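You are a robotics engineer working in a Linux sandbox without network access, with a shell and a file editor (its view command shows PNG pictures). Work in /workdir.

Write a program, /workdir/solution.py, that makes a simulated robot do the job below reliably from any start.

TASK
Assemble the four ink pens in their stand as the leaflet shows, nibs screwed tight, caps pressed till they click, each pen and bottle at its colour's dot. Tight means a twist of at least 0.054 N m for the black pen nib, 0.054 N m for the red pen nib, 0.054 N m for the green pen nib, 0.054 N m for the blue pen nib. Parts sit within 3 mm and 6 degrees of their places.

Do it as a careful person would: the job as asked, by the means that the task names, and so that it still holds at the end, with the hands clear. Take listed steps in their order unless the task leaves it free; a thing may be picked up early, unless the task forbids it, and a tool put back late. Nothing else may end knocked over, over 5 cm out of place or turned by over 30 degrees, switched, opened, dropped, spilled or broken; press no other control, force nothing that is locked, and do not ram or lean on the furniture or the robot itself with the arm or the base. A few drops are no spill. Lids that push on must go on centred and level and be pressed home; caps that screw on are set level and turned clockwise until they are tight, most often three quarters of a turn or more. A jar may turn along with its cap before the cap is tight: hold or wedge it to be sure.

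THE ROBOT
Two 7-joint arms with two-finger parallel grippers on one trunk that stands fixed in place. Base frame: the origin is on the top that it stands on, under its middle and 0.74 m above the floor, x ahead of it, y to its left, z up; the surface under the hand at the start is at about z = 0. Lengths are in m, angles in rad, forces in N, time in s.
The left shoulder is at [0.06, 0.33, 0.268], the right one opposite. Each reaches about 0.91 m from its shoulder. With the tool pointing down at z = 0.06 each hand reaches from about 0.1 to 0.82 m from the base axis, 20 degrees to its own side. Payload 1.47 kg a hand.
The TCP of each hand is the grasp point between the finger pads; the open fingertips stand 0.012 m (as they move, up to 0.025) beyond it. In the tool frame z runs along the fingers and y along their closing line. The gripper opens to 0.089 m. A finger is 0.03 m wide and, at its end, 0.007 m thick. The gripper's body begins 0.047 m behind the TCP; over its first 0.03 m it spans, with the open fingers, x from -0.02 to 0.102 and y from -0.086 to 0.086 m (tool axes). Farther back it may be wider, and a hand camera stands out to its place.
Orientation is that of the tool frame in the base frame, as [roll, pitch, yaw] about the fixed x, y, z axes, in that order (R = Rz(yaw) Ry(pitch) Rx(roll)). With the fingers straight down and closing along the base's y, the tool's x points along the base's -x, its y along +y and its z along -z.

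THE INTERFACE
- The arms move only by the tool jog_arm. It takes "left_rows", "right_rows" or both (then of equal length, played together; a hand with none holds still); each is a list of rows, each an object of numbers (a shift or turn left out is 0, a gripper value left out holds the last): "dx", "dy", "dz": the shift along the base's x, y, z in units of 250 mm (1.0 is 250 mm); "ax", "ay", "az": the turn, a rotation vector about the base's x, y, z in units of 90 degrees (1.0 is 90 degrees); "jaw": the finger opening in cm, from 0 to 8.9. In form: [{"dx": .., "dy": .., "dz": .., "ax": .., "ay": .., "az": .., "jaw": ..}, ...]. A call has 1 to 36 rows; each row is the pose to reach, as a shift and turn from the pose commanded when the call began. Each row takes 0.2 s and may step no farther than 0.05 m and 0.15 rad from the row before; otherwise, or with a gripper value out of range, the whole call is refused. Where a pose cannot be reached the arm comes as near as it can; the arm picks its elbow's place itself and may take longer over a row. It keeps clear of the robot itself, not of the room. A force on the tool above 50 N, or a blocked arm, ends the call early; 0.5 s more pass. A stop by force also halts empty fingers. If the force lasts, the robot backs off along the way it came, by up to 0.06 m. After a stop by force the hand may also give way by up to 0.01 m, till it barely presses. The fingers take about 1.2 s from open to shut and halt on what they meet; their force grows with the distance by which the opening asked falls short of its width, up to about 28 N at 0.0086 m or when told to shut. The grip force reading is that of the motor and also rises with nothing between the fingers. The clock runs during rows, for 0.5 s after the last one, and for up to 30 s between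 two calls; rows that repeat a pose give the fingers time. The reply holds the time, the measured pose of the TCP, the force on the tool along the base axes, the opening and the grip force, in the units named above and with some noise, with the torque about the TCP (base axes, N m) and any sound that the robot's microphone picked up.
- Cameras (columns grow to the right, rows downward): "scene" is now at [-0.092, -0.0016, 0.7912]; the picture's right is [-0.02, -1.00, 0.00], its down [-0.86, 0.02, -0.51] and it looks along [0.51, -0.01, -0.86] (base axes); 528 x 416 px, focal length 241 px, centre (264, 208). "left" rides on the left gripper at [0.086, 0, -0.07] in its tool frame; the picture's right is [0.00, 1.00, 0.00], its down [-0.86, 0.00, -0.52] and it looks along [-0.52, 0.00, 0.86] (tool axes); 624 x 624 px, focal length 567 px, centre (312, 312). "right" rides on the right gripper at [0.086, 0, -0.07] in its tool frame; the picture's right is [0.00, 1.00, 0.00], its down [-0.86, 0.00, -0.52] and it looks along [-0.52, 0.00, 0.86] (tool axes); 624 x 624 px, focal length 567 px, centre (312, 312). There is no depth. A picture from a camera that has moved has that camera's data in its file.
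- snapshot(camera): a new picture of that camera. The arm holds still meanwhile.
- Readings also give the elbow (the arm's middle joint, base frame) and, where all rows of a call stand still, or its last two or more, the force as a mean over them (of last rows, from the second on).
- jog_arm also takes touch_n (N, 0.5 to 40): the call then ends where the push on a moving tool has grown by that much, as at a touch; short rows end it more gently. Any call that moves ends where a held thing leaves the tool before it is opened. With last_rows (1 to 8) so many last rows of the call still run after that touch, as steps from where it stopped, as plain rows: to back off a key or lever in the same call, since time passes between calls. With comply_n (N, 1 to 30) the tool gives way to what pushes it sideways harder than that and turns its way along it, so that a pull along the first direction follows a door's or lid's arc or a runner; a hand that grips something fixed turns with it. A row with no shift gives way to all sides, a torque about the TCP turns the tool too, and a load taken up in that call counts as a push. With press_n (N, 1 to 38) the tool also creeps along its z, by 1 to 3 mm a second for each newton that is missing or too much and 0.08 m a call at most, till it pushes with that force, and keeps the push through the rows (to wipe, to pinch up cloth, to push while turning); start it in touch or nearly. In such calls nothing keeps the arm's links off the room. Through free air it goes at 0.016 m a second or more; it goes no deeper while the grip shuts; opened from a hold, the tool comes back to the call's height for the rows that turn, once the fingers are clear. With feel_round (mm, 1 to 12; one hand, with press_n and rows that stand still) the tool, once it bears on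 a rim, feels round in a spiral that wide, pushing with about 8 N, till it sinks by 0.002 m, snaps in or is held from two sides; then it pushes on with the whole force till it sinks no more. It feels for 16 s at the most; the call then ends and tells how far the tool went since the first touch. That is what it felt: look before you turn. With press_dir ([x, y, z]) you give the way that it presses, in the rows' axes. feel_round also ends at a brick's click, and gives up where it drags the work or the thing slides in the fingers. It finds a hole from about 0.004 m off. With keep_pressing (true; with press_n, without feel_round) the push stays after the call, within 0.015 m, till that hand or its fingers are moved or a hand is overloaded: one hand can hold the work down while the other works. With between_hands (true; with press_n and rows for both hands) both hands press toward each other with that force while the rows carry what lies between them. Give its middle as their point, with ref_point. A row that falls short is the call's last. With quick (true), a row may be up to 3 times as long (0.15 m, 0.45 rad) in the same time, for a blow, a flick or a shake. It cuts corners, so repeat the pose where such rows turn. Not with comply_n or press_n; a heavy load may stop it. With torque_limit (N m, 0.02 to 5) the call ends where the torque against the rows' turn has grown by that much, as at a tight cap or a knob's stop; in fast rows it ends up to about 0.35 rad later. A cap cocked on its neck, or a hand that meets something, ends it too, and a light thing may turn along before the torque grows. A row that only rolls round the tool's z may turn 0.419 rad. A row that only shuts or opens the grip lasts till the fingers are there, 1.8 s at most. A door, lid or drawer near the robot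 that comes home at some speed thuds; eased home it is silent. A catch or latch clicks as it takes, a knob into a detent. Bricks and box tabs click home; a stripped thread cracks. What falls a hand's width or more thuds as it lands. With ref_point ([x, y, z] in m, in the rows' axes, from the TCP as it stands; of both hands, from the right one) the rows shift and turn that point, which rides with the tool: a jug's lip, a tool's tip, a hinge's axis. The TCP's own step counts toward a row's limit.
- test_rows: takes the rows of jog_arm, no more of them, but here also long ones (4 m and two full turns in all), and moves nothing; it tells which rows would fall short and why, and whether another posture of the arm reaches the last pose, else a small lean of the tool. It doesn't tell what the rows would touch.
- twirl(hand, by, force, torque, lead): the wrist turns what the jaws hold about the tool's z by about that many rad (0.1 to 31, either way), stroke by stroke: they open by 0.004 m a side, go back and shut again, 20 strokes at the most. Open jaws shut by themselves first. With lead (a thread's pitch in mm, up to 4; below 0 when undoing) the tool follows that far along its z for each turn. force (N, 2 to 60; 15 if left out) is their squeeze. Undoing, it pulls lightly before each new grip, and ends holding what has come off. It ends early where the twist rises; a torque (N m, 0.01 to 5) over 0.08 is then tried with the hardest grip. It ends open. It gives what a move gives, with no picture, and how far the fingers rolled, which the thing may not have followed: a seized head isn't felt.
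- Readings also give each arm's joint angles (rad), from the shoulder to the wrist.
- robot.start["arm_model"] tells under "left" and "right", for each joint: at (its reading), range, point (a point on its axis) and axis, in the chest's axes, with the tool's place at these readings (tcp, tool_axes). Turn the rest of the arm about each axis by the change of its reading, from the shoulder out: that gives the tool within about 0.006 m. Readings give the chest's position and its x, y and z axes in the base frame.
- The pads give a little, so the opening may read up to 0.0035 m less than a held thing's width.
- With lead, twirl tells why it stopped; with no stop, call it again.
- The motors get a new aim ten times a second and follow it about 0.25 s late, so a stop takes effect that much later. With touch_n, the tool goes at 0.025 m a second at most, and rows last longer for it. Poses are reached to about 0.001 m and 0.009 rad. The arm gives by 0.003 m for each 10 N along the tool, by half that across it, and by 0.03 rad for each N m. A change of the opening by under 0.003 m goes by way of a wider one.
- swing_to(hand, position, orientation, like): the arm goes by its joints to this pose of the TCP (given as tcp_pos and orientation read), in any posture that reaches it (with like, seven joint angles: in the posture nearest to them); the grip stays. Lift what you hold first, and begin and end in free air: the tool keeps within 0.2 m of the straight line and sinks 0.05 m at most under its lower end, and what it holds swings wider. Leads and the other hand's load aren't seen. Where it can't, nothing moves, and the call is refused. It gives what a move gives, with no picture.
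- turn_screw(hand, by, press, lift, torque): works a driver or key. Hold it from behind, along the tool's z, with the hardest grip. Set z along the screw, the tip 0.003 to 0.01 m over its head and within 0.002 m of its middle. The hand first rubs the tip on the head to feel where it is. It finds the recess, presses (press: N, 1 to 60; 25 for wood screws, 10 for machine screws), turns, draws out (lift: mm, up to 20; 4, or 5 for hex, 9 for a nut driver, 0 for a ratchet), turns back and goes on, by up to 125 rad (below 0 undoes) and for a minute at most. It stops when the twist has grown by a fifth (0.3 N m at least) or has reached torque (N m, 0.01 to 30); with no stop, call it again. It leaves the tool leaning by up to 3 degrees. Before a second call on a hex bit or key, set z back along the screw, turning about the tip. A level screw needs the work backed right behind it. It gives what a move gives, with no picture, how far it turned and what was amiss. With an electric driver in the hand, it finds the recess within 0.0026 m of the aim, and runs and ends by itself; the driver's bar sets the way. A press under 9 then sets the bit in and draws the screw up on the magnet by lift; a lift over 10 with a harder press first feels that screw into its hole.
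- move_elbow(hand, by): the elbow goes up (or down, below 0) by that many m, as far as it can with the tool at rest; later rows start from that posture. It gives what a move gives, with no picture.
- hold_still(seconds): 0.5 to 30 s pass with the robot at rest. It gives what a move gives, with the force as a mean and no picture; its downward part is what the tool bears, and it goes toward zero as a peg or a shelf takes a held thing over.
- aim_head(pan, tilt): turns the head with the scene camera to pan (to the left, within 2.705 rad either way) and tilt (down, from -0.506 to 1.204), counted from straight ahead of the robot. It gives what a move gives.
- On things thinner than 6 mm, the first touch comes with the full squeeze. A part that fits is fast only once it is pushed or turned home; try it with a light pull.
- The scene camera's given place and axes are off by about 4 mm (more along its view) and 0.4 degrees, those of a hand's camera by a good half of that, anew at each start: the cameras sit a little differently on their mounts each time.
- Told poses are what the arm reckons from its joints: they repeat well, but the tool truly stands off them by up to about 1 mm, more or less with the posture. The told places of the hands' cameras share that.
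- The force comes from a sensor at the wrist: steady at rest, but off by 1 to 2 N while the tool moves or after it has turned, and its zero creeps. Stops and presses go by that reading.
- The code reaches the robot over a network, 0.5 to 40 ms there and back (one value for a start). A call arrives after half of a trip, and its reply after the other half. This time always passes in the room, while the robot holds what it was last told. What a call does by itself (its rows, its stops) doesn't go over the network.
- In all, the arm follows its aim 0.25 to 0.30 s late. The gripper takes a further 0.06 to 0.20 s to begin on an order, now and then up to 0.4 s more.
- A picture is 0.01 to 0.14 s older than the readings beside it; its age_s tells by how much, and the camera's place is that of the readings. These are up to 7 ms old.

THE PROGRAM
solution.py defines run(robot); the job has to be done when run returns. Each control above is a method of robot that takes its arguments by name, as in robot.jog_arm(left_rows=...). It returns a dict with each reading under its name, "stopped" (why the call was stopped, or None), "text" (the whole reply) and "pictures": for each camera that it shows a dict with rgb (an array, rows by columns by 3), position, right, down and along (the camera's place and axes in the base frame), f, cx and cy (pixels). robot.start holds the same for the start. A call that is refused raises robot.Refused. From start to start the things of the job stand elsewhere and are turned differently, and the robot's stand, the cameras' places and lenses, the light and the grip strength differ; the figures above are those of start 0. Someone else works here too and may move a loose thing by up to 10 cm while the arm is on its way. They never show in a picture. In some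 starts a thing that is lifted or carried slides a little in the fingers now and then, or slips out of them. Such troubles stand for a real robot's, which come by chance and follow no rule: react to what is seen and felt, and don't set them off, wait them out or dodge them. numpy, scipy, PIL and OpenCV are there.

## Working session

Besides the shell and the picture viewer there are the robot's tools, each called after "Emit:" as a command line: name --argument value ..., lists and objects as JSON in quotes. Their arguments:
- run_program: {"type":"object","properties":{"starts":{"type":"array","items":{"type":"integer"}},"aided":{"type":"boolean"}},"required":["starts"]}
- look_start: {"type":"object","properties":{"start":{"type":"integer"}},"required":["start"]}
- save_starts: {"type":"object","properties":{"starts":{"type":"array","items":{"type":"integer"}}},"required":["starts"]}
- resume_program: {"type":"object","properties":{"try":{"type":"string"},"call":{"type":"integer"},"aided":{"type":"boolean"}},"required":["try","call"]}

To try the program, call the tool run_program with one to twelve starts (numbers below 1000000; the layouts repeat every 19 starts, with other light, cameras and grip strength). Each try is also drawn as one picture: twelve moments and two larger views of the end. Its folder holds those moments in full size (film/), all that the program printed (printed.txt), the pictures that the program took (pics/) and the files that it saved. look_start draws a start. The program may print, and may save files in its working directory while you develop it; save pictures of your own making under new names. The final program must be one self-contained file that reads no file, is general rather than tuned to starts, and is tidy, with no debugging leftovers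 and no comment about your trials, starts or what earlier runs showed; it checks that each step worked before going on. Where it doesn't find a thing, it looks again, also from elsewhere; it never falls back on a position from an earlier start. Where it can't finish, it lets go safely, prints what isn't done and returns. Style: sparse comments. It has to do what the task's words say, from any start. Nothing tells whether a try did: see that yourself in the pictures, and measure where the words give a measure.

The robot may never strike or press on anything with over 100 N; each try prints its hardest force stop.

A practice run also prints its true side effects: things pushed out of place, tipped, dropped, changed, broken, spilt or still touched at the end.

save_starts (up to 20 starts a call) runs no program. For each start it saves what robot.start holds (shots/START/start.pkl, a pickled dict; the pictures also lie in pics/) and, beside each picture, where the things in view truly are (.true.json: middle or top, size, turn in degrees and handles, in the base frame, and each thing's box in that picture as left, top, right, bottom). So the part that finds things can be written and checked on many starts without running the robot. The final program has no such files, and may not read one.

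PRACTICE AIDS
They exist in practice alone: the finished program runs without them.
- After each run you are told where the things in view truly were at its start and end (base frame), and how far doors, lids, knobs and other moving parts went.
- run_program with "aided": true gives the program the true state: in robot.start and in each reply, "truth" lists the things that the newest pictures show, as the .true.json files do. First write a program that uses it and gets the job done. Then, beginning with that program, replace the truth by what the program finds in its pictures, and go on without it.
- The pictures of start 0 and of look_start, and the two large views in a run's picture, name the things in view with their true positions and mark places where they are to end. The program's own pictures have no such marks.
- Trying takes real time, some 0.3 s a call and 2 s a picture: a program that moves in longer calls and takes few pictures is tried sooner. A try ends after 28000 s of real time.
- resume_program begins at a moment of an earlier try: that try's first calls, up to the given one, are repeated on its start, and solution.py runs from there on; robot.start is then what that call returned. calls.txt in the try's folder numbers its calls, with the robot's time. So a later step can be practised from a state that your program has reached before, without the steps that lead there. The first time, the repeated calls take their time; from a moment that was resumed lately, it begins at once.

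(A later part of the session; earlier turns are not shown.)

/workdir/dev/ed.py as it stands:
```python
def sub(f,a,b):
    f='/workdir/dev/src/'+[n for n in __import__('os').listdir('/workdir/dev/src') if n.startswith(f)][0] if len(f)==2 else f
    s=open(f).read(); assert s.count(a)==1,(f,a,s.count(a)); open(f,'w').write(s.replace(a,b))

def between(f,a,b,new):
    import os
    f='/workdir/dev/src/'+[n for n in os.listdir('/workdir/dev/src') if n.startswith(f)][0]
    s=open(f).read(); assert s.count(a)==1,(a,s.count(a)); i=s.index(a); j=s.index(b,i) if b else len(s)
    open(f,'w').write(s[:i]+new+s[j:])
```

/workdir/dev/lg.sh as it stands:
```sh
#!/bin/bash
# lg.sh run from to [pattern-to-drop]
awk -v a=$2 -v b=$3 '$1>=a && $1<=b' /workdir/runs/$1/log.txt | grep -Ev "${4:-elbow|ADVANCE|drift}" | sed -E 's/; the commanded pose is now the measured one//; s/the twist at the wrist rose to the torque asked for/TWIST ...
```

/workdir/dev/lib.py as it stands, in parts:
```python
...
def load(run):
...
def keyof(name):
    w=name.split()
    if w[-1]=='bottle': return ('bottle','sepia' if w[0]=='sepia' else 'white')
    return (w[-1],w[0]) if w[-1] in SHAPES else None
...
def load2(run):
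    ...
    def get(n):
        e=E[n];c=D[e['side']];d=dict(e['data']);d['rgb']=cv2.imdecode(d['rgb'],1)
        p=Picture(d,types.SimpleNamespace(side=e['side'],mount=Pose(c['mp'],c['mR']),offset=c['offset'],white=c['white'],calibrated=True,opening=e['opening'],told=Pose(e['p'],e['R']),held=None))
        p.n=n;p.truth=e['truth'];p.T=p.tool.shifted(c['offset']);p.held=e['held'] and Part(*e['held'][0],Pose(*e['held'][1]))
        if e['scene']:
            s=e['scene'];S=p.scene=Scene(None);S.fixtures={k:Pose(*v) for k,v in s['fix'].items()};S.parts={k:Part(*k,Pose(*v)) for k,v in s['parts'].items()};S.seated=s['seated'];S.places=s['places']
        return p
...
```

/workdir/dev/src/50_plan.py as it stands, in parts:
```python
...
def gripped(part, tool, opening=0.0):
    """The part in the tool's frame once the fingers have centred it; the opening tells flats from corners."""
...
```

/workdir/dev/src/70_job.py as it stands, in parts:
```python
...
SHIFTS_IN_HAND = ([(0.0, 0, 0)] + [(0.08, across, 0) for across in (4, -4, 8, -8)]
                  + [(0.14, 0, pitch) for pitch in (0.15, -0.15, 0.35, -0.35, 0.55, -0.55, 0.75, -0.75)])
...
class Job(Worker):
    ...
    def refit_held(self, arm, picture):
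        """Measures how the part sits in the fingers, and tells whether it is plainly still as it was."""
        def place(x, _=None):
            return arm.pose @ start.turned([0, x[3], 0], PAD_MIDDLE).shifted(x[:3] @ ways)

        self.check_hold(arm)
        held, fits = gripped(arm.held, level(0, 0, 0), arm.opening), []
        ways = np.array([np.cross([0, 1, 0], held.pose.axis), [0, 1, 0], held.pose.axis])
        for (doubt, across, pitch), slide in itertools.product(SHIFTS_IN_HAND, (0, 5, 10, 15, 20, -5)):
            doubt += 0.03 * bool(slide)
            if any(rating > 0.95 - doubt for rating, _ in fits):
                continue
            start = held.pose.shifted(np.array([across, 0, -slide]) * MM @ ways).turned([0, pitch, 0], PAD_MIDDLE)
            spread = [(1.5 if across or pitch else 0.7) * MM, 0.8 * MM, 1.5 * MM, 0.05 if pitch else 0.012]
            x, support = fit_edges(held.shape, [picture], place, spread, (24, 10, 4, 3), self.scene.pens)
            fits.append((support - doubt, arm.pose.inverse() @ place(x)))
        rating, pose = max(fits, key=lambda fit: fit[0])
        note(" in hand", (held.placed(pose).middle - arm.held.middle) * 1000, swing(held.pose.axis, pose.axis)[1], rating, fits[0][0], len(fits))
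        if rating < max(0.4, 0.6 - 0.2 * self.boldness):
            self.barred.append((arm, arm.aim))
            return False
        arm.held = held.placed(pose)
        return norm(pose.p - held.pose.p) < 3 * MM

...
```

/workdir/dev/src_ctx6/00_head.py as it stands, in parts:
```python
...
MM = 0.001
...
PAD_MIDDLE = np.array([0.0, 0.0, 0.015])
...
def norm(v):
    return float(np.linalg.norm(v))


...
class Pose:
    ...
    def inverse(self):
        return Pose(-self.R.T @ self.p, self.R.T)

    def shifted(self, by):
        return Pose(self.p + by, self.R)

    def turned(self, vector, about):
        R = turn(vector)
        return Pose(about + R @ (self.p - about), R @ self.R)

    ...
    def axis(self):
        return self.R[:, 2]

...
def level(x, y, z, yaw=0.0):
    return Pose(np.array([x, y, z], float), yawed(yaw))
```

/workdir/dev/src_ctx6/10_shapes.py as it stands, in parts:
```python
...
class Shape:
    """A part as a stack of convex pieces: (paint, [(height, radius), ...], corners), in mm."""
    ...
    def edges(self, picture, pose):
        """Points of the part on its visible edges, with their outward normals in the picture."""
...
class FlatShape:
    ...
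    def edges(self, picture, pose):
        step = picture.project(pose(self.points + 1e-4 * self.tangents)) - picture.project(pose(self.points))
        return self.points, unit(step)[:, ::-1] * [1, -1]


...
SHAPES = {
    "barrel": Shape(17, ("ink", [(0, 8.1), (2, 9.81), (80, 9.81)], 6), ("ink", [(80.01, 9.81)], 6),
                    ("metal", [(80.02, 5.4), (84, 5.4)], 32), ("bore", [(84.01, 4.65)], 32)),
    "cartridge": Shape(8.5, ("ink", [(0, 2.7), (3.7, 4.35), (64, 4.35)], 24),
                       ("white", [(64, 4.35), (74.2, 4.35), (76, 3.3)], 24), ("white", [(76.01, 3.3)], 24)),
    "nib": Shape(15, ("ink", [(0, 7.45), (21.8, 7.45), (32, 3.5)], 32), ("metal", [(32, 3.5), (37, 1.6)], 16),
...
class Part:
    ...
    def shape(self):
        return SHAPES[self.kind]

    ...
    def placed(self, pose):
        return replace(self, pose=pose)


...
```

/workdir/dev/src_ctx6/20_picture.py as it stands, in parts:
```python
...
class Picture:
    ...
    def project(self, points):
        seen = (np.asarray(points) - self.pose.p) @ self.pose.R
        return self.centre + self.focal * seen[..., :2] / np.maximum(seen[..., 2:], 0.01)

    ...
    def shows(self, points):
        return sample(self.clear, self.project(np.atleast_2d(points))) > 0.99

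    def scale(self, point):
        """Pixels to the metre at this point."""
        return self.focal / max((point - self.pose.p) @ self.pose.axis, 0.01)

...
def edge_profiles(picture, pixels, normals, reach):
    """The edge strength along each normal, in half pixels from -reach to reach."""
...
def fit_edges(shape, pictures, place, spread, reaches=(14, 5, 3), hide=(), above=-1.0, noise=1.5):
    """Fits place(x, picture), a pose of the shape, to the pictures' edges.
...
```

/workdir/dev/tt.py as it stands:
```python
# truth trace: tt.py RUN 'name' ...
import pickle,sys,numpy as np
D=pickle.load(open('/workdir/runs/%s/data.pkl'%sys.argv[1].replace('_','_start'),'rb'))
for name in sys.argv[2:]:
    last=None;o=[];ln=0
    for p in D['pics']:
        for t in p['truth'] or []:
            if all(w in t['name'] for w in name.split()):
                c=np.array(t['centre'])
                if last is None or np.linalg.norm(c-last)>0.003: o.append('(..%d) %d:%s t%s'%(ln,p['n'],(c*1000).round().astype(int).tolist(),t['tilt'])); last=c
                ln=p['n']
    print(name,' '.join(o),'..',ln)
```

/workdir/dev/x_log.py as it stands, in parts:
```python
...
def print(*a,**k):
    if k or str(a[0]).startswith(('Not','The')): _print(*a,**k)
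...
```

```bash
cd /workdir/dev && cat > t38.py <<'E'
# apparent half-width error (mm) of held parts, by kind / lean / colour
from lib import *
from collections import defaultdict
res=defaultdict(list)
for run in sorted(glob.glob('/workdir/runs/02[135]_*')):
    try: D,E,get=load2(run)
    except Exception: continue
    for n,e in E.items():
        if not e['held']: continue
        p=get(n); q=p.held; t=[t for t in p.truth if keyof(t['name'])==q.key]
        if not t or norm(p.T(q.middle)-t[0]['centre'])>0.0015: continue
        pose=p.T@q.pose; pts,nor=q.shape.edges(p,pose); px=p.project(pose(pts)); ok=p.shows(pose(pts))&(np.linalg.norm(pts[:,:2],axis=1)>0.9*q.shape.radius)
        o=[]
        for s in (1,-1):
            m=ok&(nor[:,0]*s>0.95)
            if m.sum()<5: break
            pr=edge_profiles(p,px[m],nor[m],8); f=(pr.argmax(1)/2-8)[pr.max(1)>0.08]
            if len(f)<4: break
            o.append(np.median(f))
        if len(o)==2: res[q.kind,'level' if abs(q.pose.axis[2])<0.7 else 'upright',q.colour].append(np.mean(o)/p.scale(pose(pts[ok]).mean(0))*1000)
for k in sorted(res): print(k,len(res[k]),np.percentile(res[k],[10,50,90]))
E
time python3 t38.py
```

```text
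('barrel', 'level', 'black') 1 [-0.06 -0.06 -0.06]
('barrel', 'level', 'blue') 4 [-0.1  -0.08 -0.02]
('barrel', 'level', 'green') 4 [-0.27 -0.05 -0.01]
('barrel', 'level', 'red') 9 [-0.11 -0.05  0.01]
('barrel', 'upright', 'black') 27 [-0.07  0.    0.  ]
('barrel', 'upright', 'blue') 19 [-0.06  0.    0.01]
('barrel', 'upright', 'green') 18 [-0.06  0.    0.07]
('barrel', 'upright', 'red') 21 [-0.06  0.    0.06]
('bottle', 'level', 'white') 1 [-1.81 -1.81 -1.81]
('bottle', 'upright', 'sepia') 19 [-1.   -0.67 -0.31]
('bottle', 'upright', 'white') 19 [-0.59 -0.15  0.12]
('cap', 'level', 'black') 2 [-0.1  -0.1  -0.09]
('cap', 'level', 'green') 2 [-0.09 -0.04  0.01]
('cap', 'level', 'red') 4 [-0.27 -0.01  0.03]
('cap', 'upright', 'black') 13 [-0.17 -0.14 -0.02]
('cap', 'upright', 'blue') 6 [-0.19 -0.07 -0.06]
('cap', 'upright', 'green') 6 [-0.19 -0.12 -0.09]
('cap', 'upright', 'red') 6 [-0.2  -0.13 -0.01]
('cartridge', 'level', 'blue') 3 [-0.23 -0.23 -0.14]
('cartridge', 'level', 'green') 7 [-0.25 -0.17 -0.15]
('cartridge', 'level', 'red') 3 [-0.27 -0.17 -0.12]
('cartridge', 'upright', 'black') 20 [-0.11  0.03  0.11]
('cartridge', 'upright', 'blue') 17 [0.05 0.68 0.97]
('cartridge', 'upright', 'green') 23 [0.07 0.7  1.05]
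('cartridge', 'upright', 'red') 18 [-0.55  0.68  1.64]
real	0m9.772s
user	0m8.062s
sys	0m1.276s
```

```bash
cd /workdir/dev && cat > t39.py <<'E'
# replay of refit_held on first in-hand pictures; prints gross errors
from lib import *
import lib
from collections import defaultdict
last={}
def note(*a):
    if 'in hand' in a[0]: last['r']=a[3:]
lib.note=note
class A: pass
class J(Job):
    def __init__(s): s.barred=[]; s.boldness=1
    def check_hold(s,a): pass
def cases():
    for run in sorted(glob.glob('/workdir/runs/0[23]*_*')):
        try: D,E,get=load2(run)
        except Exception: continue
        prev=None
        for n,e in E.items():
            first=e['held'] and not prev; prev=e['held']
            if first and e['truth']:
                t=[t for t in e['truth'] if keyof(t['name'])==e['held'][0]]
                if t and (len(sys.argv)<2 or e['held'][0][0] in sys.argv[1]): yield run[-11:].strip('/s').replace('start','')+':%d'%n,get(n),E[n],t[0]
res=defaultdict(list); bad=[]
for name,p,e,t in cases():
    a=A(); a.pose=a.aim=p.T; a.held=p.held; a.opening=e['opening']; j=J(); j.scene=p.scene
    true=p.T.inverse()(t['centre']); before=(true-a.held.middle)*1000
    j.refit_held(a,p); err=(true-a.held.middle)*1000; tilt=np.degrees(np.arccos(min(1,(p.T@a.held.pose).axis[2])))
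    res[a.held.kind,'level' if abs(a.held.pose.axis[2])<0.7 else 'up'].append([*err,last['r'][0]])
    if norm(err)>2.2 or abs(tilt-t['tilt'])>3 or last['r'][0]<0.65: print(name,a.held.key,'lean %.1f'%np.arccos(-p.held.pose.axis[2]),before.round(1),'->',err.round(1),'tilt %.0f/%d'%(tilt,t['tilt']),np.array(last['r']))
for k in sorted(res): r=np.array(res[k]); print(k,len(r),np.median(r,0),np.percentile(np.linalg.norm(r[:,:3],axis=1),90).round(2),np.percentile(r[:,3],5).round(2))
E
time python3 t39.py; grep -n "class Picture" -A48 src/20_picture.py | grep -n -i -B1 -A12 "clear"| head -50
```

```text
021_18:234 ('cartridge', 'blue') lean 1.0 [-0.7 -0.2  0.2] -> [-1.4 -0.7  1.8] tilt 1/0 [ 0.86  0.85 10.  ]
021_2:328 ('cap', 'black') lean 0.2 [ 1.1  1.4 -0.2] -> [-0.4  1.6  0.9] tilt 4/0 [ 0.81  0.76 43.  ]
021_5:334 ('cap', 'black') lean 0.2 [-0.   0.2 -0.5] -> [-1.1 -0.2  1. ] tilt 4/0 [ 0.8   0.76 43.  ]
021_6:332 ('cap', 'black') lean 0.9 [-0.5 -0.4 -0.3] -> [-2.  -0.6  2. ] tilt 1/1 [0.9  0.88 6.  ]
023_1:131 ('barrel', 'red') lean 1.0 [ 0.1 -0.3  2.5] -> [ 0.2 -0.2  2.7] tilt 0/2 [ 0.73  0.73 78.  ]
023_1:575 ('cap', 'green') lean 1.0 [ 2.3  0.1 -3. ] -> [ 3.2 -0.3 -2.2] tilt 0/2 [ 0.71  0.71 78.  ]
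023_10:651 ('nib', 'blue') lean 1.2 [-19.4   1.6   8. ] -> [-16.8   0.9   5.5] tilt 1/177 [ 0.53  0.48 78.  ]
023_12:637 ('cap', 'red') lean 1.0 [0.3 0.1 0.7] -> [-0.9  0.3  2.7] tilt 1/0 [ 0.86  0.86 10.  ]
023_12:724 ('bottle', 'sepia') lean 0.0 [ 8.6 -0.8 24.2] -> [ 0.6 -0.9 29.7] tilt 0/19 [ 0.43  0.27 78.  ]
023_13:486 ('cap', 'black') lean 0.2 [ 1.   0.6 -0.8] -> [-0.6  0.7  0.7] tilt 4/0 [ 0.75  0.75 78.  ]
023_14:385 ('cartridge', 'black') lean 1.2 [15.9  1.6 17.3] -> [15.9  1.6 17.3] tilt 0/38 [ 0.39  0.3  78.  ]
023_14:603 ('cap', 'red') lean 1.0 [-1.6  0.3 -0.4] -> [-2.3  0.5  1.3] tilt 1/1 [0.92 0.9  6.  ]
023_4:592 ('nib', 'green') lean 1.0 [ 0.   0.6 -0.6] -> [ 1.9  0.8 -2.9] tilt 0/1 [ 0.83  0.83 30.  ]
023_9:307 ('cartridge', 'green') lean 1.2 [ 1.2 -0.  -0.9] -> [ 3.  -0.4 -7.7] tilt 0/0 [ 0.82  0.74 30.  ]
023_9:431 ('cartridge', 'green') lean 1.0 [ 1.2 -0.   0.2] -> [ 3.2  0.1 -7.8] tilt 0/1 [ 0.81  0.81 38.  ]
025_10:522 ('nib', 'green') lean 0.2 [ 0.8 -0.7  0.8] -> [-0.4 -0.8  2.1] tilt 0/0 [0.92 0.9  6.  ]
025_11:263 ('cartridge', 'green') lean 1.1 [-0.7 -0.4  1.6] -> [-1.9 -1.1  1.4] tilt 0/1 [ 0.74  0.74 78.  ]
025_14:496 ('nib', 'green') lean 0.9 [ 0.1  0.3 -3.1] -> [ 1.3  0.6 -2.1] tilt 1/2 [0.9 0.9 6. ]
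025_17:291 ('cartridge', 'red') lean 1.0 [-0.1  0.1 -0.9] -> [ 3.1  0.  -8. ] tilt 0/0 [ 0.8   0.61 38.  ]
025_17:362 ('cartridge', 'red') lean 0.0 [ 11.2 -12.6  77.9] -> [ 10.5 -12.5  75.9] tilt 0/0 [ 0.67  0.67 78.  ]
025_17:402 ('cartridge', 'red') lean 0.0 [-0.6 -0.2  1. ] -> [ 1.9 -0.2 -1.2] tilt 0/1 [ 0.71  0.67 78.  ]
025_17:486 ('cartridge', 'blue') lean 1.0 [ 1.  -0.4  0.3] -> [ 3.9 -0.3 -7.4] tilt 0/0 [ 0.83  0.74 30.  ]
025_4:349 ('cartridge', 'green') lean 1.0 [-0.1  0.7 -0.5] -> [ 1.9  0.4 -4.8] tilt 0/0 [ 0.75  0.63 78.  ]
025_8:218 ('cartridge', 'black') lean 1.6 [-0.1  0.4 -0.1] -> [-2.6  0.4 34.5] tilt 45/0 [ 0.58  0.57 78.  ]
025_8:362 ('cartridge', 'green') lean 1.0 [-0.4  0.2 -0. ] -> [ 2.2 -0.1 -2. ] tilt 0/0 [ 0.78  0.74 78.  ]
('barrel', 'level') 16 [ 0.09 -0.07  0.3   0.89] 1.48 0.77
('barrel', 'up') 93 [ 0.18 -0.08  0.06  0.86] 1.48 0.73
('bottle', 'level') 6 [-0.3  -0.18 -0.01  0.94] 1.26 0.91
('bottle', 'up') 42 [0.26 0.05 0.12 0.94] 1.2 0.85
('cap', 'level') 29 [ 0.65  0.17 -0.2   0.88] 2.71 0.72
('cap', 'up') 64 [ 0.06  0.09 -0.12  0.85] 1.43 0.75
('cartridge', 'level') 27 [ 0.76 -0.27 -0.04  0.83] 8.43 0.72
('cartridge', 'up') 87 [-0.03 -0.21  0.21  0.93] 1.54 0.79
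('nib', 'level') 24 [ 0.41 -0.26 -0.34  0.9 ] 2.33 0.82
('nib', 'up') 75 [0.02 0.08 0.05 0.93] 1.6 0.86
17-55-        self.white, self.paints = arm.white, None
18:56-        self.clear = np.ones(self.image.shape[:2], np.float32)
19-57-        tool = self.tool.shifted(arm.offset)
20-58-        for box in finger_boxes(self.opening):
21-59-            pixels = self.project(tool(box_corners(box))).astype(np.float32)
22:60-            fill(self.clear, cv2.convexHull(pixels)[:, 0], 0)
23-61-        margin = 9 if arm.calibrated else 41
24:62-        self.clear = cv2.erode(self.clear, np.ones((margin, margin), np.uint8))
25-63-
26-64-    def project(self, points):
27-65-        seen = (np.asarray(points) - self.pose.p) @ self.pose.R
28-66-        return self.centre + self.focal * seen[..., :2] / np.maximum(seen[..., 2:], 0.01)
29-67-
30-68-    def on_plane(self, pixels, z):
31-69-        flat = (np.asarray(pixels, float) - self.centre) / self.focal
32-70-        rays = np.concatenate([flat, np.ones(flat.shape[:-1] + (1,))], -1) @ self.pose.R.T
33-71-        return self.pose.p + rays * (z - self.pose.p[2]) / np.minimum(rays[..., 2:], -0.02)
34-72-
35-73-    def shows(self, points):
36:74-        return sample(self.clear, self.project(np.atleast_2d(points))) > 0.99
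37-75-
38-76-    def scale(self, point):
39-77-        """Pixels to the metre at this point."""
40-78-        return self.focal / max((point - self.pose.p) @ self.pose.axis, 0.01)
41-79-
42-80-    def paint(self, name):
43-81-        if self.paints is None:
44:82-            self.paints = paint_maps(self.image / self.white.astype(np.float32), self.clear > 0)
45-83-        return self.paints[name]
46-84-
47-85-    def tint(self, name, pixels):
48-86-        """How much these pixels look like the paint, from 0 to 1."""
49-87-        return sample(self.paint(name), pixels) / np.float32(255)
real	2m12.311s
user	2m11.206s
sys	0m0.633s
```

```bash
cd /workdir/dev && grep -n "def refit_held" -A28 src/70_job.py | head -5 && python3 - <<'E'
from ed import *
sub('70','''        def place(x, _=None):
            return arm.pose @ start.turned([0, x[3], 0], PAD_MIDDLE).shifted(x[:3] @ ways)
''','''        def in_hand(x):
            return start.turned([0, x[3], 0], PAD_MIDDLE).shifted(x[:3] @ ways)

        def place(x, _):
            girth = 1 + x[4] / held.shape.radius  # gloss makes a part look slimmer
            return arm.pose @ in_hand(x) @ Pose(np.zeros(3), np.diag([girth, girth, 1]))
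''')
sub('70','''0.05 if pitch else 0.012]''','''0.05 if pitch else 0.012, 0.15 * MM]''')
sub('70','''fits.append((support - doubt, arm.pose.inverse() @ place(x)))''','''fits.append((support - doubt, in_hand(x)))''')
sub('10','''[(0, 2.7), (3.7, 4.35), (64, 4.35)], 24),
                       ("white", [(64, 4.35), (74.2, 4.35), (76, 3.3)]''','''[(0, 2.7), (3.7, 4.25), (64, 4.25)], 24),
                       ("white", [(64, 4.25), (74.2, 4.25), (76, 3.3)]''')
E
time python3 t39.py
```

```text
168:    def refit_held(self, arm, picture):
169-        """Measures how the part sits in the fingers, and tells whether it is plainly still as it was."""
170-        def place(x, _=None):
171-            return arm.pose @ start.turned([0, x[3], 0], PAD_MIDDLE).shifted(x[:3] @ ways)
172-
021_2:328 ('cap', 'black') lean 0.2 [ 1.1  1.4 -0.2] -> [-0.3  1.6  0.8] tilt 4/0 [ 0.81  0.76 37.  ]
021_5:99 ('barrel', 'green') lean 0.3 [ 2.9 -0.1 -1.1] -> [ 2.   0.2 -1.4] tilt 0/1 [ 0.81  0.81 30.  ]
021_5:334 ('cap', 'black') lean 0.2 [-0.   0.2 -0.5] -> [-2.2 -0.2  1.9] tilt 8/0 [ 0.83  0.76 39.  ]
021_6:135 ('cartridge', 'black') lean 0.0 [-0.7 -0.4  0.2] -> [-1.8 -0.4  1.5] tilt 1/1 [ 0.8   0.78 38.  ]
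021_7:420 ('cap', 'blue') lean 1.0 [-0.3 -0.3 -1. ] -> [-2.  -0.2  1. ] tilt 0/0 [0.89 0.82 6.  ]
021_9:334 ('cap', 'black') lean 0.2 [ 0.4  0.4 -0.9] -> [-1.2  0.2 -0.4] tilt 4/0 [ 0.81  0.78 32.  ]
023_1:131 ('barrel', 'red') lean 1.0 [ 0.1 -0.3  2.5] -> [ 0.2 -0.2  2.7] tilt 0/2 [ 0.73  0.73 78.  ]
023_1:428 ('cap', 'black') lean 1.6 [-0.5  1.1 -0.7] -> [ 1.4  0.6 -1.8] tilt 0/2 [ 0.7   0.69 78.  ]
023_1:575 ('cap', 'green') lean 1.0 [ 2.3  0.1 -3. ] -> [ 3.2 -0.3 -2.3] tilt 0/2 [ 0.71  0.71 78.  ]
023_10:651 ('nib', 'blue') lean 1.2 [-19.4   1.6   8. ] -> [-13.5   1.2   3.2] tilt 2/177 [ 0.53  0.52 78.  ]
023_12:462 ('cartridge', 'blue') lean 1.0 [-0.5 -0.7  0.2] -> [-1.4 -0.7  2.3] tilt 0/1 [ 0.82  0.82 30.  ]
023_12:637 ('cap', 'red') lean 1.0 [0.3 0.1 0.7] -> [-1.   0.3  2.8] tilt 1/0 [ 0.86  0.86 10.  ]
023_12:724 ('bottle', 'sepia') lean 0.0 [ 8.6 -0.8 24.2] -> [ 0.7 -0.9 29.6] tilt 0/19 [ 0.43  0.31 78.  ]
023_13:486 ('cap', 'black') lean 0.2 [ 1.   0.6 -0.8] -> [-0.4  0.6  0.6] tilt 4/0 [ 0.77  0.76 78.  ]
023_14:385 ('cartridge', 'black') lean 1.2 [15.9  1.6 17.3] -> [15.9  1.6 17.3] tilt 0/38 [ 0.35  0.28 78.  ]
023_14:603 ('cap', 'red') lean 1.0 [-1.6  0.3 -0.4] -> [-2.5  0.5  1.4] tilt 1/1 [0.9 0.9 6. ]
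023_4:592 ('nib', 'green') lean 1.0 [ 0.   0.6 -0.6] -> [ 1.8  0.8 -2.9] tilt 0/1 [ 0.86  0.84 10.  ]
023_9:888 ('cap', 'green') lean 1.0 [-0.6  0.2 -0.8] -> [ 0.6  0.  -2.5] tilt 0/0 [0.91 0.9  6.  ]
025_10:385 ('cartridge', 'red') lean 0.3 [ 0.7  0.7 -0.1] -> [-3.3  0.7  4.1] tilt 0/0 [ 0.71  0.7  78.  ]
025_10:606 ('cap', 'black') lean 1.0 [-1.   0.5 -1.7] -> [-2.2  0.5  0.4] tilt 1/0 [0.93 0.91 6.  ]
025_11:263 ('cartridge', 'green') lean 1.1 [-0.7 -0.4  1.6] -> [-2.1 -1.   1.6] tilt 0/1 [ 0.71  0.71 78.  ]
025_11:460 ('nib', 'blue') lean 0.9 [-0.3  0.4 -0.3] -> [-2.2  0.3  2.4] tilt 1/1 [0.88 0.87 6.  ]
025_14:496 ('nib', 'green') lean 0.9 [ 0.1  0.3 -3.1] -> [ 1.6  0.6 -2.3] tilt 1/2 [0.91 0.91 6.  ]
025_17:362 ('cartridge', 'red') lean 0.0 [ 11.2 -12.6  77.9] -> [ 11.3 -12.5  75. ] tilt 0/0 [ 0.67  0.66 78.  ]
025_17:753 ('cap', 'green') lean 0.0 [-1.1  0.2 -0.2] -> [-2.5  0.4  0.7] tilt 1/0 [ 0.73  0.73 78.  ]
025_18:344 ('cartridge', 'green') lean 0.0 [1.1 0.2 0.3] -> [-3.3  0.1  4.1] tilt 0/1 [ 0.82  0.78 30.  ]
025_8:218 ('cartridge', 'black') lean 1.6 [-0.1  0.4 -0.1] -> [ 0.2  0.3 -0. ] tilt 0/0 [ 0.54  0.54 78.  ]
('barrel', 'level') 16 [ 0.17 -0.07  0.21  0.89] 1.47 0.78
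('barrel', 'up') 93 [ 0.2  -0.08  0.06  0.87] 1.51 0.73
('bottle', 'level') 6 [-0.41 -0.17  0.06  0.95] 1.29 0.92
('bottle', 'up') 42 [0.19 0.04 0.1  0.94] 1.26 0.85
('cap', 'level') 29 [ 0.23  0.16 -0.24  0.89] 2.62 0.7
('cap', 'up') 64 [ 0.03  0.12 -0.07  0.84] 1.75 0.76
('cartridge', 'level') 28 [ 0.28 -0.22  0.16  0.89] 2.3 0.6
('cartridge', 'up') 86 [-0.06 -0.26  0.2   0.92] 1.62 0.8
('nib', 'level') 24 [ 0.43 -0.28 -0.3   0.91] 3.14 0.8
('nib', 'up') 75 [-0.07  0.07  0.06  0.93] 1.5 0.86
real	2m13.418s
user	2m12.130s
sys	0m0.799s
```

```bash
cd /workdir/dev && cat > t40.py <<'E'
# dump all in-hand hypotheses: t40.py radius girth out
from lib import *
r,g=float(sys.argv[1]),float(sys.argv[2])
SHAPES['cartridge']=Shape(8.5,("ink",[(0,2.7),(3.7,r),(64,r)],24),("white",[(64,r),(74.2,r),(76,3.3)],24),("white",[(76.01,3.3)],24))
out=[]
for run in sorted(glob.glob('/workdir/runs/02*_*')+glob.glob('/workdir/runs/01[569]_*')):
    try: D,E,get=load2(run)
    except Exception: continue
    prev=None
    for n,e in E.items():
        first=e['held'] and not prev; prev=e['held']
        t=first and [t for t in e['truth'] or [] if keyof(t['name'])==e['held'][0]]
        if not t: continue
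        p=get(n); t=t[0]; true=p.T.inverse()(t['centre']); held=gripped(p.held,level(0,0,0),e['opening'])
        ways=np.array([np.cross([0,1,0],held.pose.axis),[0,1,0],held.pose.axis]); H=[]
        inh=lambda x: start.turned([0,x[3],0],PAD_MIDDLE).shifted(x[:3]@ways)
        place=lambda x,_: p.T@inh(x)@Pose(np.zeros(3),np.diag([1+x[4]/held.shape.radius]*2+[1]))
        for (doubt,across,pitch),slide in itertools.product(SHIFTS_IN_HAND,(0,5,10,15,20,-5)):
            if any(h[3]>0.93 for h in H[:6]) and len(H)>=6: break
            start=held.pose.shifted(np.array([across,0,-slide])*MM@ways).turned([0,pitch,0],PAD_MIDDLE)
            x,s=fit_edges(held.shape,[p],place,[(1.5 if across or pitch else .7)*MM,.8*MM,1.5*MM,.05 if pitch else .012,g*MM],(24,10,4,3),p.scene.pens)
            q=held.placed(inh(x)); H.append((across,pitch,slide,s,*(ways@(true-q.middle)*1000),np.degrees(np.arccos(min(1,(p.T@q.pose).axis[2])))-t['tilt']))
        out.append((run.split('/')[-1].replace('start','')+':%d'%n,held.key,np.arccos(-held.pose.axis[2]),ways@(true-held.middle)*1000,t['tilt'],np.array(H)))
pickle.dump(out,open(sys.argv[3],'wb'))
E
export OMP_NUM_THREADS=1 OPENBLAS_NUM_THREADS=1; (python3 t40.py 4.35 0.001 /tmp/h0.pkl & python3 t40.py 4.3 0.12 /tmp/h1.pkl; wait) 2>&1 | tail -3; ls -la /tmp/h?.pkl
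```

```text
Still running in the background as job /tmp/bash_jobs.1000/0bfc6bd8d2a4 (pid 7666).
```

```bash
cd /workdir/dev && python3 tt.py 025_17 'red cartridge' 'red barrel' 'blue nib'; W=170 ./lg.sh 025_start17 334 420 'drift|no view|spotted|ADVANCE' | head -30; grep -E "^ +(5[3-9][0-9]|6[0-9][0-9]|70[01]) " ../runs/025_start17/log.txt | grep -E "BARRED|TROUBLE|!|POSTURE" | cut -c1-170 | sed 's/\[.*//' | uniq -c | head -40
```

```text
red cartridge (..0) 21:[254, 469, 44] t0 (..195) 206:[344, 291, 4] t90 (..226) 241:[581, 490, 4] t90 (..255) 264:[594, 552, 4] t90 (..278) 291:[305, 146, 144] t0 (..291) 297:[302, 139, 145] t1 (..297) 306:[312, 140, 145] t1 (..306) 315:[303, 137, 145] t2 (..315) 324:[306, 136, 146] t5 (..324) 329:[307, 130, 66] t0 (..393) 402:[305, 147, 143] t1 (..402) 406:[306, 145, 145] t1 (..406) 412:[305, 144, 44] t0 .. 829
red barrel (..0) 4:[418, 451, 48] t0 (..69) 80:[398, 273, 42] t0 (..94) 104:[305, 147, 86] t0 (..104) 109:[306, 146, 48] t0 (..354) 362:[318, 158, 126] t0 (..362) 368:[316, 158, 70] t0 .. 829
blue nib (..0) 4:[164, -195, 21] t0 (..642) 653:[184, -180, 21] t0 .. 829
 334 480.0 seated? red-cartridge@[305.4 146.5 66. ] t0 [-0. -0.42 -1.49] [ -0.09 -10.6 999.94] 0.14 0.34 2
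 334 480.0 TROUBLE (cartridge red) it is not in its seat
 334 480.0 seated? red-cartridge@[305.4 146.5 66. ] t0 [0. 0. 0.] [ 0. 0. 1000.] 0.00 0.00 0
 338 484.3 seated? red-cartridge@[305.4 146.5 66. ] t0 [-0.53 -0.94 -1.13] [-12.09 -22.01 999.68] 0.20 0.29 2
 350 497.8 plans seating_grasps (1.58 left 1.57 0.00) 0.01
 354 504.1 confirm red-cartridge@[305.6 130.4 66.1] t0 [0.54 0.4 0.15] 0.15 0.90 0.95
 357 508.1 shut 10.80 [ 0.28 0.27 82.99] [0.2 0. 0.4]
 362 513.1 true in hand [ 11.21 -12.55 77.88] tilt 0
 362 513.1 in hand [ 0.68 -0.01 2. ] 0.00 0.67 0.67 78
 364 520.5 lowered 48.08 30.97 [0. 0.1 0.8]
 365 521.8 lowered 48.08 30.97 [0.1 0.6 1.1]
 368 524.1 seated? red-cartridge@[305.4 146.5 66. ] t0 [-1.22 0.84 -0.28] [ -4.95 3.4 999.98] 0.15 0.44 1
 373 529.1 seated? red-cartridge@[305.4 146.5 66. ] t0 [-2.24 1.54 11.97] [-50.48 34.54 998.13] 0.17 0.29 2
 373 529.1 TROUBLE (cartridge red) it is not in its seat
 373 529.1 seated? red-cartridge@[305.4 146.5 66. ] t0 [0. 0. 0.] [ 0. 0. 1000.] 0.00 0.00 0
 377 533.4 seated? red-cartridge@[305.4 146.5 66. ] t0 [-1.52 -1.98 -0.65] [-35.68 -47.07 998.25] 0.09 0.22 2
 389 547.6 plans seating_grasps (1.89 left -1.55 0.00) (3.17 left -1.55 0.25) 0.01
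 393 553.1 confirm red-cartridge@[306.2 131.1 66.5] t1 [ 0.22 -0.11 0.08] 0.28 0.92 0.86
 396 557.1 shut 8.40 [ 2.27 -0.24 83.28] [0.1 0. 0.3]
 402 566.4 true in hand [-0.63 -0.21 0.97] tilt 1
 402 566.4 in hand [-2.48 0.02 2.17] -0.00 0.71 0.67 78
 406 570.5 true in hand [ 1.73 -0.39 -1.79] tilt 1
 406 570.5 in hand [ 0.24 0.01 -0.12] 0.00 0.94 0.94 1
 408 576.2 lowered 51.05 30.75 [ 0. -0.2 0.6]
 409 577.6 lowered 51.35 30.75 [ 0.1 -0.2 0.6]
 412 579.7 seated? red-cartridge@[305.4 146.5 66. ] t0 [ 0.95 -0.22 -0.75] [ 4.07 -1. 999.99] -0.14 0.27 1
 417 585.1 seated? red-cartridge@[305.4 146.5 66. ] t0 [-1.96 -0.21 0.15] [-44.87 -4.72 998.98] 0.16 0.20 2
 417 585.1 TROUBLE (cartridge red) it is not in its seat
 417 585.1 FAILED (cartridge red)
 417 585.1 FETCH green-cartridge@[397.8 409.4 44.2] t0 true [-1.76 -5.44 -0.17] 0 -114.00 -10.74
      1  537  742.6 TROUBLE (cartridge blue) it does not go in as it was held
    400  575  807.0   BARRED the right arm has no clear way 
      1  575  807.0 TROUBLE (nib black) it is nowhere in sight
      9  575  807.0   BARRED the right arm has no clear way 
      1  575  807.0 TROUBLE (nib green) the right arm has no clear way
      1  600  879.4   ! jog_arm 
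      1  600  879.4 TROUBLE (nib green) the right arm was stopped: forced
      1  648  953.2   ! jog_arm 
      1  648  953.2 TROUBLE (nib blue) the right arm was stopped: forced
      1  660  970.2   ! swing_to 
      1  660  970.2 TROUBLE (nib blue) the right arm was stopped: stopped (right hand): the arm was blocked (forearm on something outside); the commanded pose is now the measured
      1  669  982.7   ! swing_to 
      1  669  982.7 TROUBLE (nib blue) the right arm was stopped: stopped (right hand): the arm was blocked (forearm on something outside); the commanded pose is now the measured
      1  679  994.1   ! swing_to 
      1  679  994.1 TROUBLE (nib blue) the right arm was stopped: stopped (right hand): the arm was blocked (forearm on something outside); the commanded pose is now the measured
      1  689 1006.7   ! swing_to 
      1  689 1006.7 TROUBLE (nib blue) the right arm was stopped: stopped (right hand): the arm was blocked; the commanded pose is now the measured one
      1  699 1018.1   ! swing_to 
      1  699 1018.1 TROUBLE (nib blue) the right arm was stopped: stopped (right hand): the arm was blocked (forearm on something outside); the commanded pose is now the measured
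      1  701 1020.9   ! jog_arm 
      1  701 1020.9 TROUBLE (cap green) the right arm was stopped: stopped in row 1 (right hand): the arm was blocked (forearm on something outside); the commanded pose is now th
```

```bash
cd /workdir/dev && cat h.py; python3 h.py 025_start17 right 566 580 | cut -c1-200;  python3 h.py 025_start17 left 570 577 | cut -c1-200; python3 h.py 025_start17 right 656 672 | cut -c1-200; W=170 ./lg.sh 025_start17 650 662 'drift|no view'; grep MOVED ../runs/025_start17/log.txt
```

```text
# h.py run side from to : poses and joints
from lib import *
D=pickle.load(open(f'/workdir/runs/{sys.argv[1]}/data.pkl','rb')); s=sys.argv[2]
for n,c,k,r in D['hist']:
    if int(sys.argv[3])<=n<=int(sys.argv[4]) and s+'_tcp_pos' in r:
        T=Pose(np.array(r[s+'_tcp_pos']),Rotation.from_euler('xyz',r[s+'_orientation']).as_matrix()); y,l=yaw_and_lean(T)
        ex=[x for x in r['text'].split('\n') if 'allow a turn' not in x and not x.startswith(('left_','right_','t:','chest','head'))]
        print(' '.join(f"{n} {c} {list(k.values())} {np.round(T.p*1000)} y{y:.2f} ax{T.axis} J{np.array(r[s+'_joint angles'])} F{np.array(r[s+'_ft_force'])} o{r[s+'_opening']*1000:.0f} {str(ex).replace('out of reach, approached as far as the arm can','')[:150]}".split()))
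566 jog_arm [] [323. 59. 169.] y-2.35 ax[-0.61 -0.62 -0.5 ] J[ 0.94 1.28 -0.22 0.36 0.33 2.55 0.14] F[ 0.4 0. -0.5] o8 []
567 swing_to ['right', [0.32421225928268155, 0.06029328361862061, 0.16957875644588513], [0.8863279718465609, 1.2324646294438435, 0.0668124837966318, 0.4414878193324036, 0.1251182638842533, 2.503146770
568 jog_arm [] [323. 59. 168.] y-2.36 ax[-0.61 -0.61 -0.5 ] J[0.86 1.23 0.17 0.47 0.05 2.49 0.25] F[ 0.4 0.2 -0.4] o8 []
571 jog_arm [] [323. 59. 159.] y-2.36 ax[-0.61 -0.61 -0.5 ] J[0.85 1.19 0.17 0.55 0.05 2.44 0.24] F[ 0.3 -0.1 -0.6] o8 []
572 jog_arm [4] [324. 59. 116.] y-2.36 ax[-0.61 -0.61 -0.5 ] J[ 0.82 1.21 0.24 0.66 -0.01 2.32 0.25] F[ 0. 0. -0.2] o8 []
573 jog_arm [] [324. 59. 116.] y-2.36 ax[-0.61 -0.61 -0.5 ] J[ 0.82 1.21 0.24 0.66 -0.01 2.32 0.25] F[-0.1 -0.1 0. ] o18 []
574 jog_arm [] [322. 58. 182.] y-2.36 ax[-0.61 -0.61 -0.5 ] J[0.85 1.26 0.25 0.37 0.01 2.55 0.28] F[-0.1 0. -0.2] o18 []
576 jog_arm [] [322. 58. 188.] y-2.36 ax[-0.61 -0.61 -0.5 ] J[0.84 1.23 0.26 0.41 0.01 2.54 0.29] F[-0.1 0.1 0. ] o18 ['right hand : row 1 (row 1: the arm is stretched; short by 0.007 m and 0.0 rad)']
577 jog_arm [] [322. 58. 188.] y-2.36 ax[-0.61 -0.61 -0.5 ] J[0.84 1.23 0.26 0.41 0.01 2.54 0.29] F[ 0. -0.1 -0.2] o89 []
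578 swing_to ['right', [0.2648629013707912, 0.030193552099261375, 0.29209886427000786], [0.9885183391627472, 0.233996691937712, 0.09860751266259085, 1.548982233025918, -0.04500138561929066, 1.87405322
579 swing_to ['right', [0.20077797618978221, -0.10701311336233042, 0.2234462483484465], [1.1139868209044503, -0.7572341157662678, 0.020821812316473516, 2.6904974207064907, -0.15207183461297, 1.2047566
571 jog_arm [] [330. 589. 330.] y1.90 ax[ 0. 0. -1.] J[-0.72 -0.35 -0.04 2.1 -0.01 1.4 -2. ] F[0.5 0.3 0. ] o89 []
572 jog_arm [4] [330. 589. 330.] y1.90 ax[ 0. 0. -1.] J[-0.72 -0.35 -0.04 2.1 -0.01 1.4 -2. ] F[ 0.5 0.3 -0.3] o89 []
573 jog_arm [] [330. 589. 330.] y1.90 ax[ 0. 0. -1.] J[-0.72 -0.35 -0.04 2.1 -0.01 1.4 -2. ] F[ 0.4 0.1 -0.1] o89 []
574 jog_arm [] [330. 589. 330.] y1.90 ax[ 0. 0. -1.] J[-0.72 -0.35 -0.04 2.1 -0.01 1.4 -2. ] F[ 0.5 0.4 -0.3] o89 []
576 jog_arm [] [330. 589. 330.] y1.90 ax[ 0. 0. -1.] J[-0.72 -0.35 -0.04 2.1 -0.01 1.4 -2. ] F[0.4 0.4 0. ] o89 ['right hand : row 1 (row 1: the arm is stretched; short by 0.007 m and 0.0 rad)']
577 jog_arm [] [330. 589. 330.] y1.90 ax[ 0. 0. -1.] J[-0.72 -0.35 -0.04 2.1 -0.01 1.4 -2. ] F[0.5 0.3 0. ] o89 []
656 swing_to ['right', [0.18411927198964478, -0.03794576493361179, 0.22344624834844648], [1.2123038188210116, -0.40620126538808243, 0.014832825404067686, 2.4291620707052104, -0.08240166710910148, 1.25
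658 swing_to ['right', [0.14375203982703455, -0.12773844786338773, 0.1554104892502488], [1.2809602900868873, -0.7825072555462366, 0.01961256188772546, 2.8803216925544555, -0.12225221036697004, 1.14094
660 swing_to ['right', [0.18223715677120184, -0.1572671517391448, 0.16871755009943243], [0.8714002352423762, -1.1140493951504153, -0.012611056734591983, 3.0175092938773718, 0.0952211475723919, 1.13530
661 swing_to ['right', [0.10801948574325185, -0.08207491353512701, 0.22344624834844648], [1.4577364271349564, -0.6792265960244883, 0.015270763836049637, 2.6226054944970274, -0.09983982268507646, 1.313
663 swing_to ['right', [0.15889212282198723, -0.15861944839288578, 0.3654615686026871], [0.701597413663835, -0.9436313817117428, -0.0481054086987813, 2.388782839276491, 0.3038793074765553, 1.751872876
665 swing_to ['right', [0.15203749227729224, -0.060449085988116366, 0.22344624834844648], [1.2910493582994667, -0.5246449314252764, 0.011931321643375811, 2.5175914178897196, -0.07551866599001558, 1.28
667 swing_to ['right', [0.13756193244917062, -0.1328585911254152, 0.15536556524425768], [1.3103634288039514, -0.8360974099085193, 0.020980603377773164, 2.9085783260799225, -0.12841717877448205, 1.1546
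669 swing_to ['right', [0.1883043900118645, -0.1577859340840167, 0.16867262609344133], [0.8776520680355114, -1.1263187711017915, -0.007991243717240887, 3.0271211618429756, 0.06341016192203301, 1.11354
670 jog_arm [] [ 157. -142. 164.] y-1.21 ax[ 0.04 -0.02 -1. ] J[ 1.05 -0.95 0.09 2.95 0.03 1.15 -0.84] F[0. 0.2 0. ] o88 ['hardest press of base, trunk or arm so far: 72 N', 'stops so far: 2']
671 swing_to ['right', [0.1077390767420961, -0.08210090986842739, 0.2234462483484465], [1.4588210932072014, -0.679541180223862, 0.01526799501946519, 2.6227940912451246, -0.09981052853269784, 1.3134682
 650 955.7 ADVANCE (nib blue) None 0
 657 963.7 spotted green-cap@[ 349.6 -268.4 23.8] t0 (0.75 2.95) 0.73
 657 963.7 spotted blue-cap@[ 438.2 -256.5 23.9] t0 (0.93 2.00) 0.89
 657 963.7 spotted blue-nib@[ 182.9 -179.3 20.8] t0 (0.77 2.29) 0.92
 657 963.7 spotted red-cap@[ 325.7 -223.3 35.8] t0 (0.93 2.07) 0.95
 657 963.7 spotted red-nib@[ 367.1 -126.5 20.8] t0 (0.78 2.19) 0.93
 657 963.7 spotted black-cap@[ 242.6 -275. 23.8] t0 (0.92 2.75) 0.96
 657 963.7 spotted black-nib@[ 423.4 -110.5 7.7] t90 (0.87 1.69) 0.96
 660 970.2 ! swing_to [] stopped (right hand): the arm was blocked (forearm on something outside)
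 660 970.2 TROUBLE (nib blue) the right arm was stopped: stopped (right hand): the arm was blocked (forearm on something outside)
 660 970.2 ADVANCE (nib blue) None 0
```

```bash
cd /workdir/dev && python3 - <<'E'
import pickle,glob,numpy as np
np.set_printoptions(precision=2,suppress=True,linewidth=200)
D=pickle.load(open('/workdir/runs/025_start17/data.pkl','rb'))
for n,c,k,r in D['hist']:
    if r.get('stopped') and 'blocked' in r['stopped']: print(n,np.array(r['right_joint angles']),r['right_elbow'],r['right_tcp_pos'],[l for l in r['text'].split('\n') if 'hardest' in l])
for f in sorted(glob.glob('/workdir/runs/02[135]_*/data.pkl')):
    D=pickle.load(open(f,'rb')); o=[]
    for s in('left','right'):
        J=np.array([h[3][s+'_joint angles'] for h in D['hist'] if 'left_joint angles' in h[3]]); E=np.array([h[3][s+'_elbow'] for h in D['hist'] if 'left_joint angles' in h[3]])
        o+=[J[:,3].min(),J[:,3].max(),J[:,1].min(),E[E[:,0].argmin()],E[np.abs(E[:,1]).argmax()]]
    hp=[l for h in D['hist'] for l in h[3].get('text','').split('\n') if 'hardest' in l][-1:]
    print(f.split('/')[-2],*o,hp)
E
```

```text
660 [ 0.97 -0.95  0.1   2.95  0.08  1.14 -0.9 ] [-0.0619, -0.4992, 0.4801] [0.1652, -0.1446, 0.1622] ['hardest press of base, trunk or arm so far: 62 N']
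669 [ 1.05 -0.95  0.09  2.96  0.03  1.13 -0.84] [-0.047, -0.5072, 0.4819] [0.1576, -0.1418, 0.1597] ['hardest press of base, trunk or arm so far: 72 N']
679 [ 1.21 -0.94  0.02  2.96 -0.07  1.16 -0.94] [-0.014, -0.5229, 0.482] [0.1449, -0.1419, 0.1579] ['hardest press of base, trunk or arm so far: 72 N']
689 [ 1.08 -0.95  0.1   2.96  0.02  1.14 -0.91] [-0.0431, -0.51, 0.4819] [0.1529, -0.1423, 0.1584] ['hardest press of base, trunk or arm so far: 72 N']
699 [ 1.2  -0.94  0.02  2.96 -0.07  1.15 -0.93] [-0.016, -0.5209, 0.483] [0.147, -0.1425, 0.1571] ['hardest press of base, trunk or arm so far: 72 N']
701 [ 1.21 -0.88  0.03  2.91 -0.06  1.15 -0.92] [-0.0101, -0.509, 0.4961] [0.1466, -0.1318, 0.1636] ['hardest press of base, trunk or arm so far: 72 N']
021_start11 0.539 3.004 -0.827 [-0.09  0.32  0.52] [-0.03  0.49  0.51] 1.962 3.067 -1.134 [-0.12 -0.26  0.49] [-0.03 -0.46  0.52] []
021_start13 1.356 2.981 -0.866 [-0.1   0.39  0.51] [-0.06  0.48  0.5 ] 1.836 3.039 -1.028 [-0.13 -0.45  0.46] [-0.05 -0.51  0.48] []
021_start15 1.623 3.007 -0.929 [-0.12  0.38  0.5 ] [-0.11  0.44  0.49] 1.41 3.026 -0.923 [-0.09 -0.46  0.49] [-0.09 -0.46  0.49] []
021_start18 0.656 2.831 -0.714 [-0.09  0.32  0.52] [-0.    0.43  0.54] 1.662 3.049 -0.963 [-0.12 -0.39  0.5 ] [-0.1  -0.47  0.48] []
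021_start2 1.621 3.021 -0.934 [-0.13  0.35  0.49] [-0.11  0.44  0.48] 1.587 3.032 -0.92 [-0.09 -0.46  0.49] [-0.09 -0.46  0.49] []
021_start3 1.346 3.028 -0.873 [-0.12  0.35  0.5 ] [-0.06  0.48  0.5 ] 1.845 2.964 -0.888 [-0.12 -0.39  0.49] [-0.08 -0.41  0.52] []
021_start5 1.552 3.002 -0.913 [-0.11  0.39  0.5 ] [-0.09  0.47  0.49] 1.674 3.06 -1.101 [-0.12 -0.48  0.45] [-0.02 -0.53  0.47] []
021_start6 1.356 3.025 -0.869 [-0.11  0.4   0.5 ] [-0.06  0.48  0.5 ] 1.864 3.087 -1.225 [-0.12 -0.39  0.49] [ 0.02 -0.4   0.55] []
021_start7 1.621 3.021 -0.923 [-0.13  0.31  0.5 ] [0.06 0.46 0.54] 1.403 2.96 -0.927 [-0.09 -0.47  0.49] [-0.09 -0.47  0.49] []
021_start9 0.567 2.998 -0.826 [-0.09  0.32  0.52] [-0.05  0.47  0.51] 1.962 3.054 -0.874 [-0.13 -0.3   0.5 ] [-0.08 -0.47  0.49] []
023_start1 1.353 2.955 -0.904 [-0.09  0.35  0.52] [-0.06  0.48  0.5 ] 1.248 3.044 -0.89 [-0.12 -0.39  0.49] [-0.01 -0.43  0.54] []
023_start10 1.009 3.023 -0.871 [-0.12  0.38  0.5 ] [-0.06  0.48  0.5 ] 1.0 3.042 -1.093 [-0.13 -0.37  0.49] [-0.05 -0.53  0.46] ['stops so far: 1, the hardest at 50 N']
023_start12 0.74 2.958 -0.927 [-0.09  0.47  0.49] [0.08 0.53 0.49] 1.656 2.971 -0.929 [-0.11 -0.43  0.49] [ 0.06 -0.49  0.52] []
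023_start13 1.351 2.979 -0.871 [-0.1   0.38  0.51] [-0.06  0.48  0.5 ] 1.831 3.039 -0.986 [-0.12 -0.43  0.48] [-0.04 -0.51  0.48] []
023_start14 1.342 3.11 -1.375 [-0.14  0.36  0.49] [0.15 0.57 0.42] 1.339 2.993 -1.117 [-0.13 -0.32  0.5 ] [-0.1  -0.51  0.44] []
023_start16 1.274 3.023 -1.288 [-0.18  0.22  0.4 ] [0.13 0.53 0.48] 0.787 3.019 -1.098 [-0.13 -0.33  0.5 ] [-0.09 -0.52  0.45] []
023_start18 0.656 2.965 -0.714 [-0.09  0.31  0.52] [-0.03  0.42  0.54] 1.66 3.044 -0.949 [-0.12 -0.39  0.5 ] [ 0.07 -0.53  0.49] []
023_start4 1.325 3.021 -0.963 [-0.14  0.4   0.48] [-0.02  0.53  0.48] 1.573 3.077 -1.208 [-0.15 -0.38  0.47] [ 0.01 -0.57  0.43] []
023_start9 0.576 3.0 -0.827 [-0.09  0.32  0.52] [-0.05  0.47  0.51] 1.607 3.063 -1.203 [-0.13 -0.3   0.5 ] [-0.1  -0.53  0.42] []
025_start0 0.799 3.044 -1.278 [-0.14  0.35  0.49] [0.02 0.52 0.49] 0.841 3.021 -1.251 [-0.14 -0.5   0.41] [ 0.1  -0.55  0.47] []
025_start10 0.468 3.021 -1.159 [-0.13  0.35  0.5 ] [0.1  0.54 0.48] 0.361 3.115 -1.342 [-0.13 -0.33  0.5 ] [ 0.17 -0.47  0.51] []
025_start11 0.513 3.056 -0.887 [-0.1   0.44  0.49] [-0.03  0.49  0.51] 0.613 3.063 -1.133 [-0.13 -0.23  0.47] [ 0.02 -0.49  0.52] []
025_start14 1.34 3.032 -0.883 [-0.09  0.3   0.53] [-0.06  0.48  0.49] 1.642 3.105 -1.253 [-0.13 -0.35  0.5 ] [ 0.1  -0.57  0.43] []
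025_start16 1.007 3.025 -1.45 [-0.18  0.31  0.44] [0.13 0.53 0.48] 1.386 3.054 -1.382 [-0.18 -0.39  0.44] [-0.05 -0.58  0.39] []
025_start17 0.463 3.018 -0.904 [-0.12  0.36  0.5 ] [-0.    0.48  0.52] 0.36 2.957 -0.956 [-0.09 -0.47  0.48] [-0.01 -0.52  0.48] ['hardest press of base, trunk or arm so far: 72 N']
025_start18 0.661 2.808 -0.716 [-0.09  0.31  0.52] [-0.01  0.41  0.55] 0.714 3.047 -0.967 [-0.12 -0.39  0.5 ] [-0.02 -0.5   0.5 ] []
025_start4 0.688 3.025 -1.471 [-0.18  0.4   0.42] [0.03 0.54 0.47] 1.639 3.054 -1.299 [-0.16 -0.48  0.4 ] [ 0.03 -0.56  0.45] []
025_start8 0.791 3.047 -0.944 [-0.13  0.28  0.49] [-0.04  0.5   0.49] 0.675 3.035 -0.934 [-0.12 -0.38  0.5 ] [-0.03 -0.51  0.48] []
```

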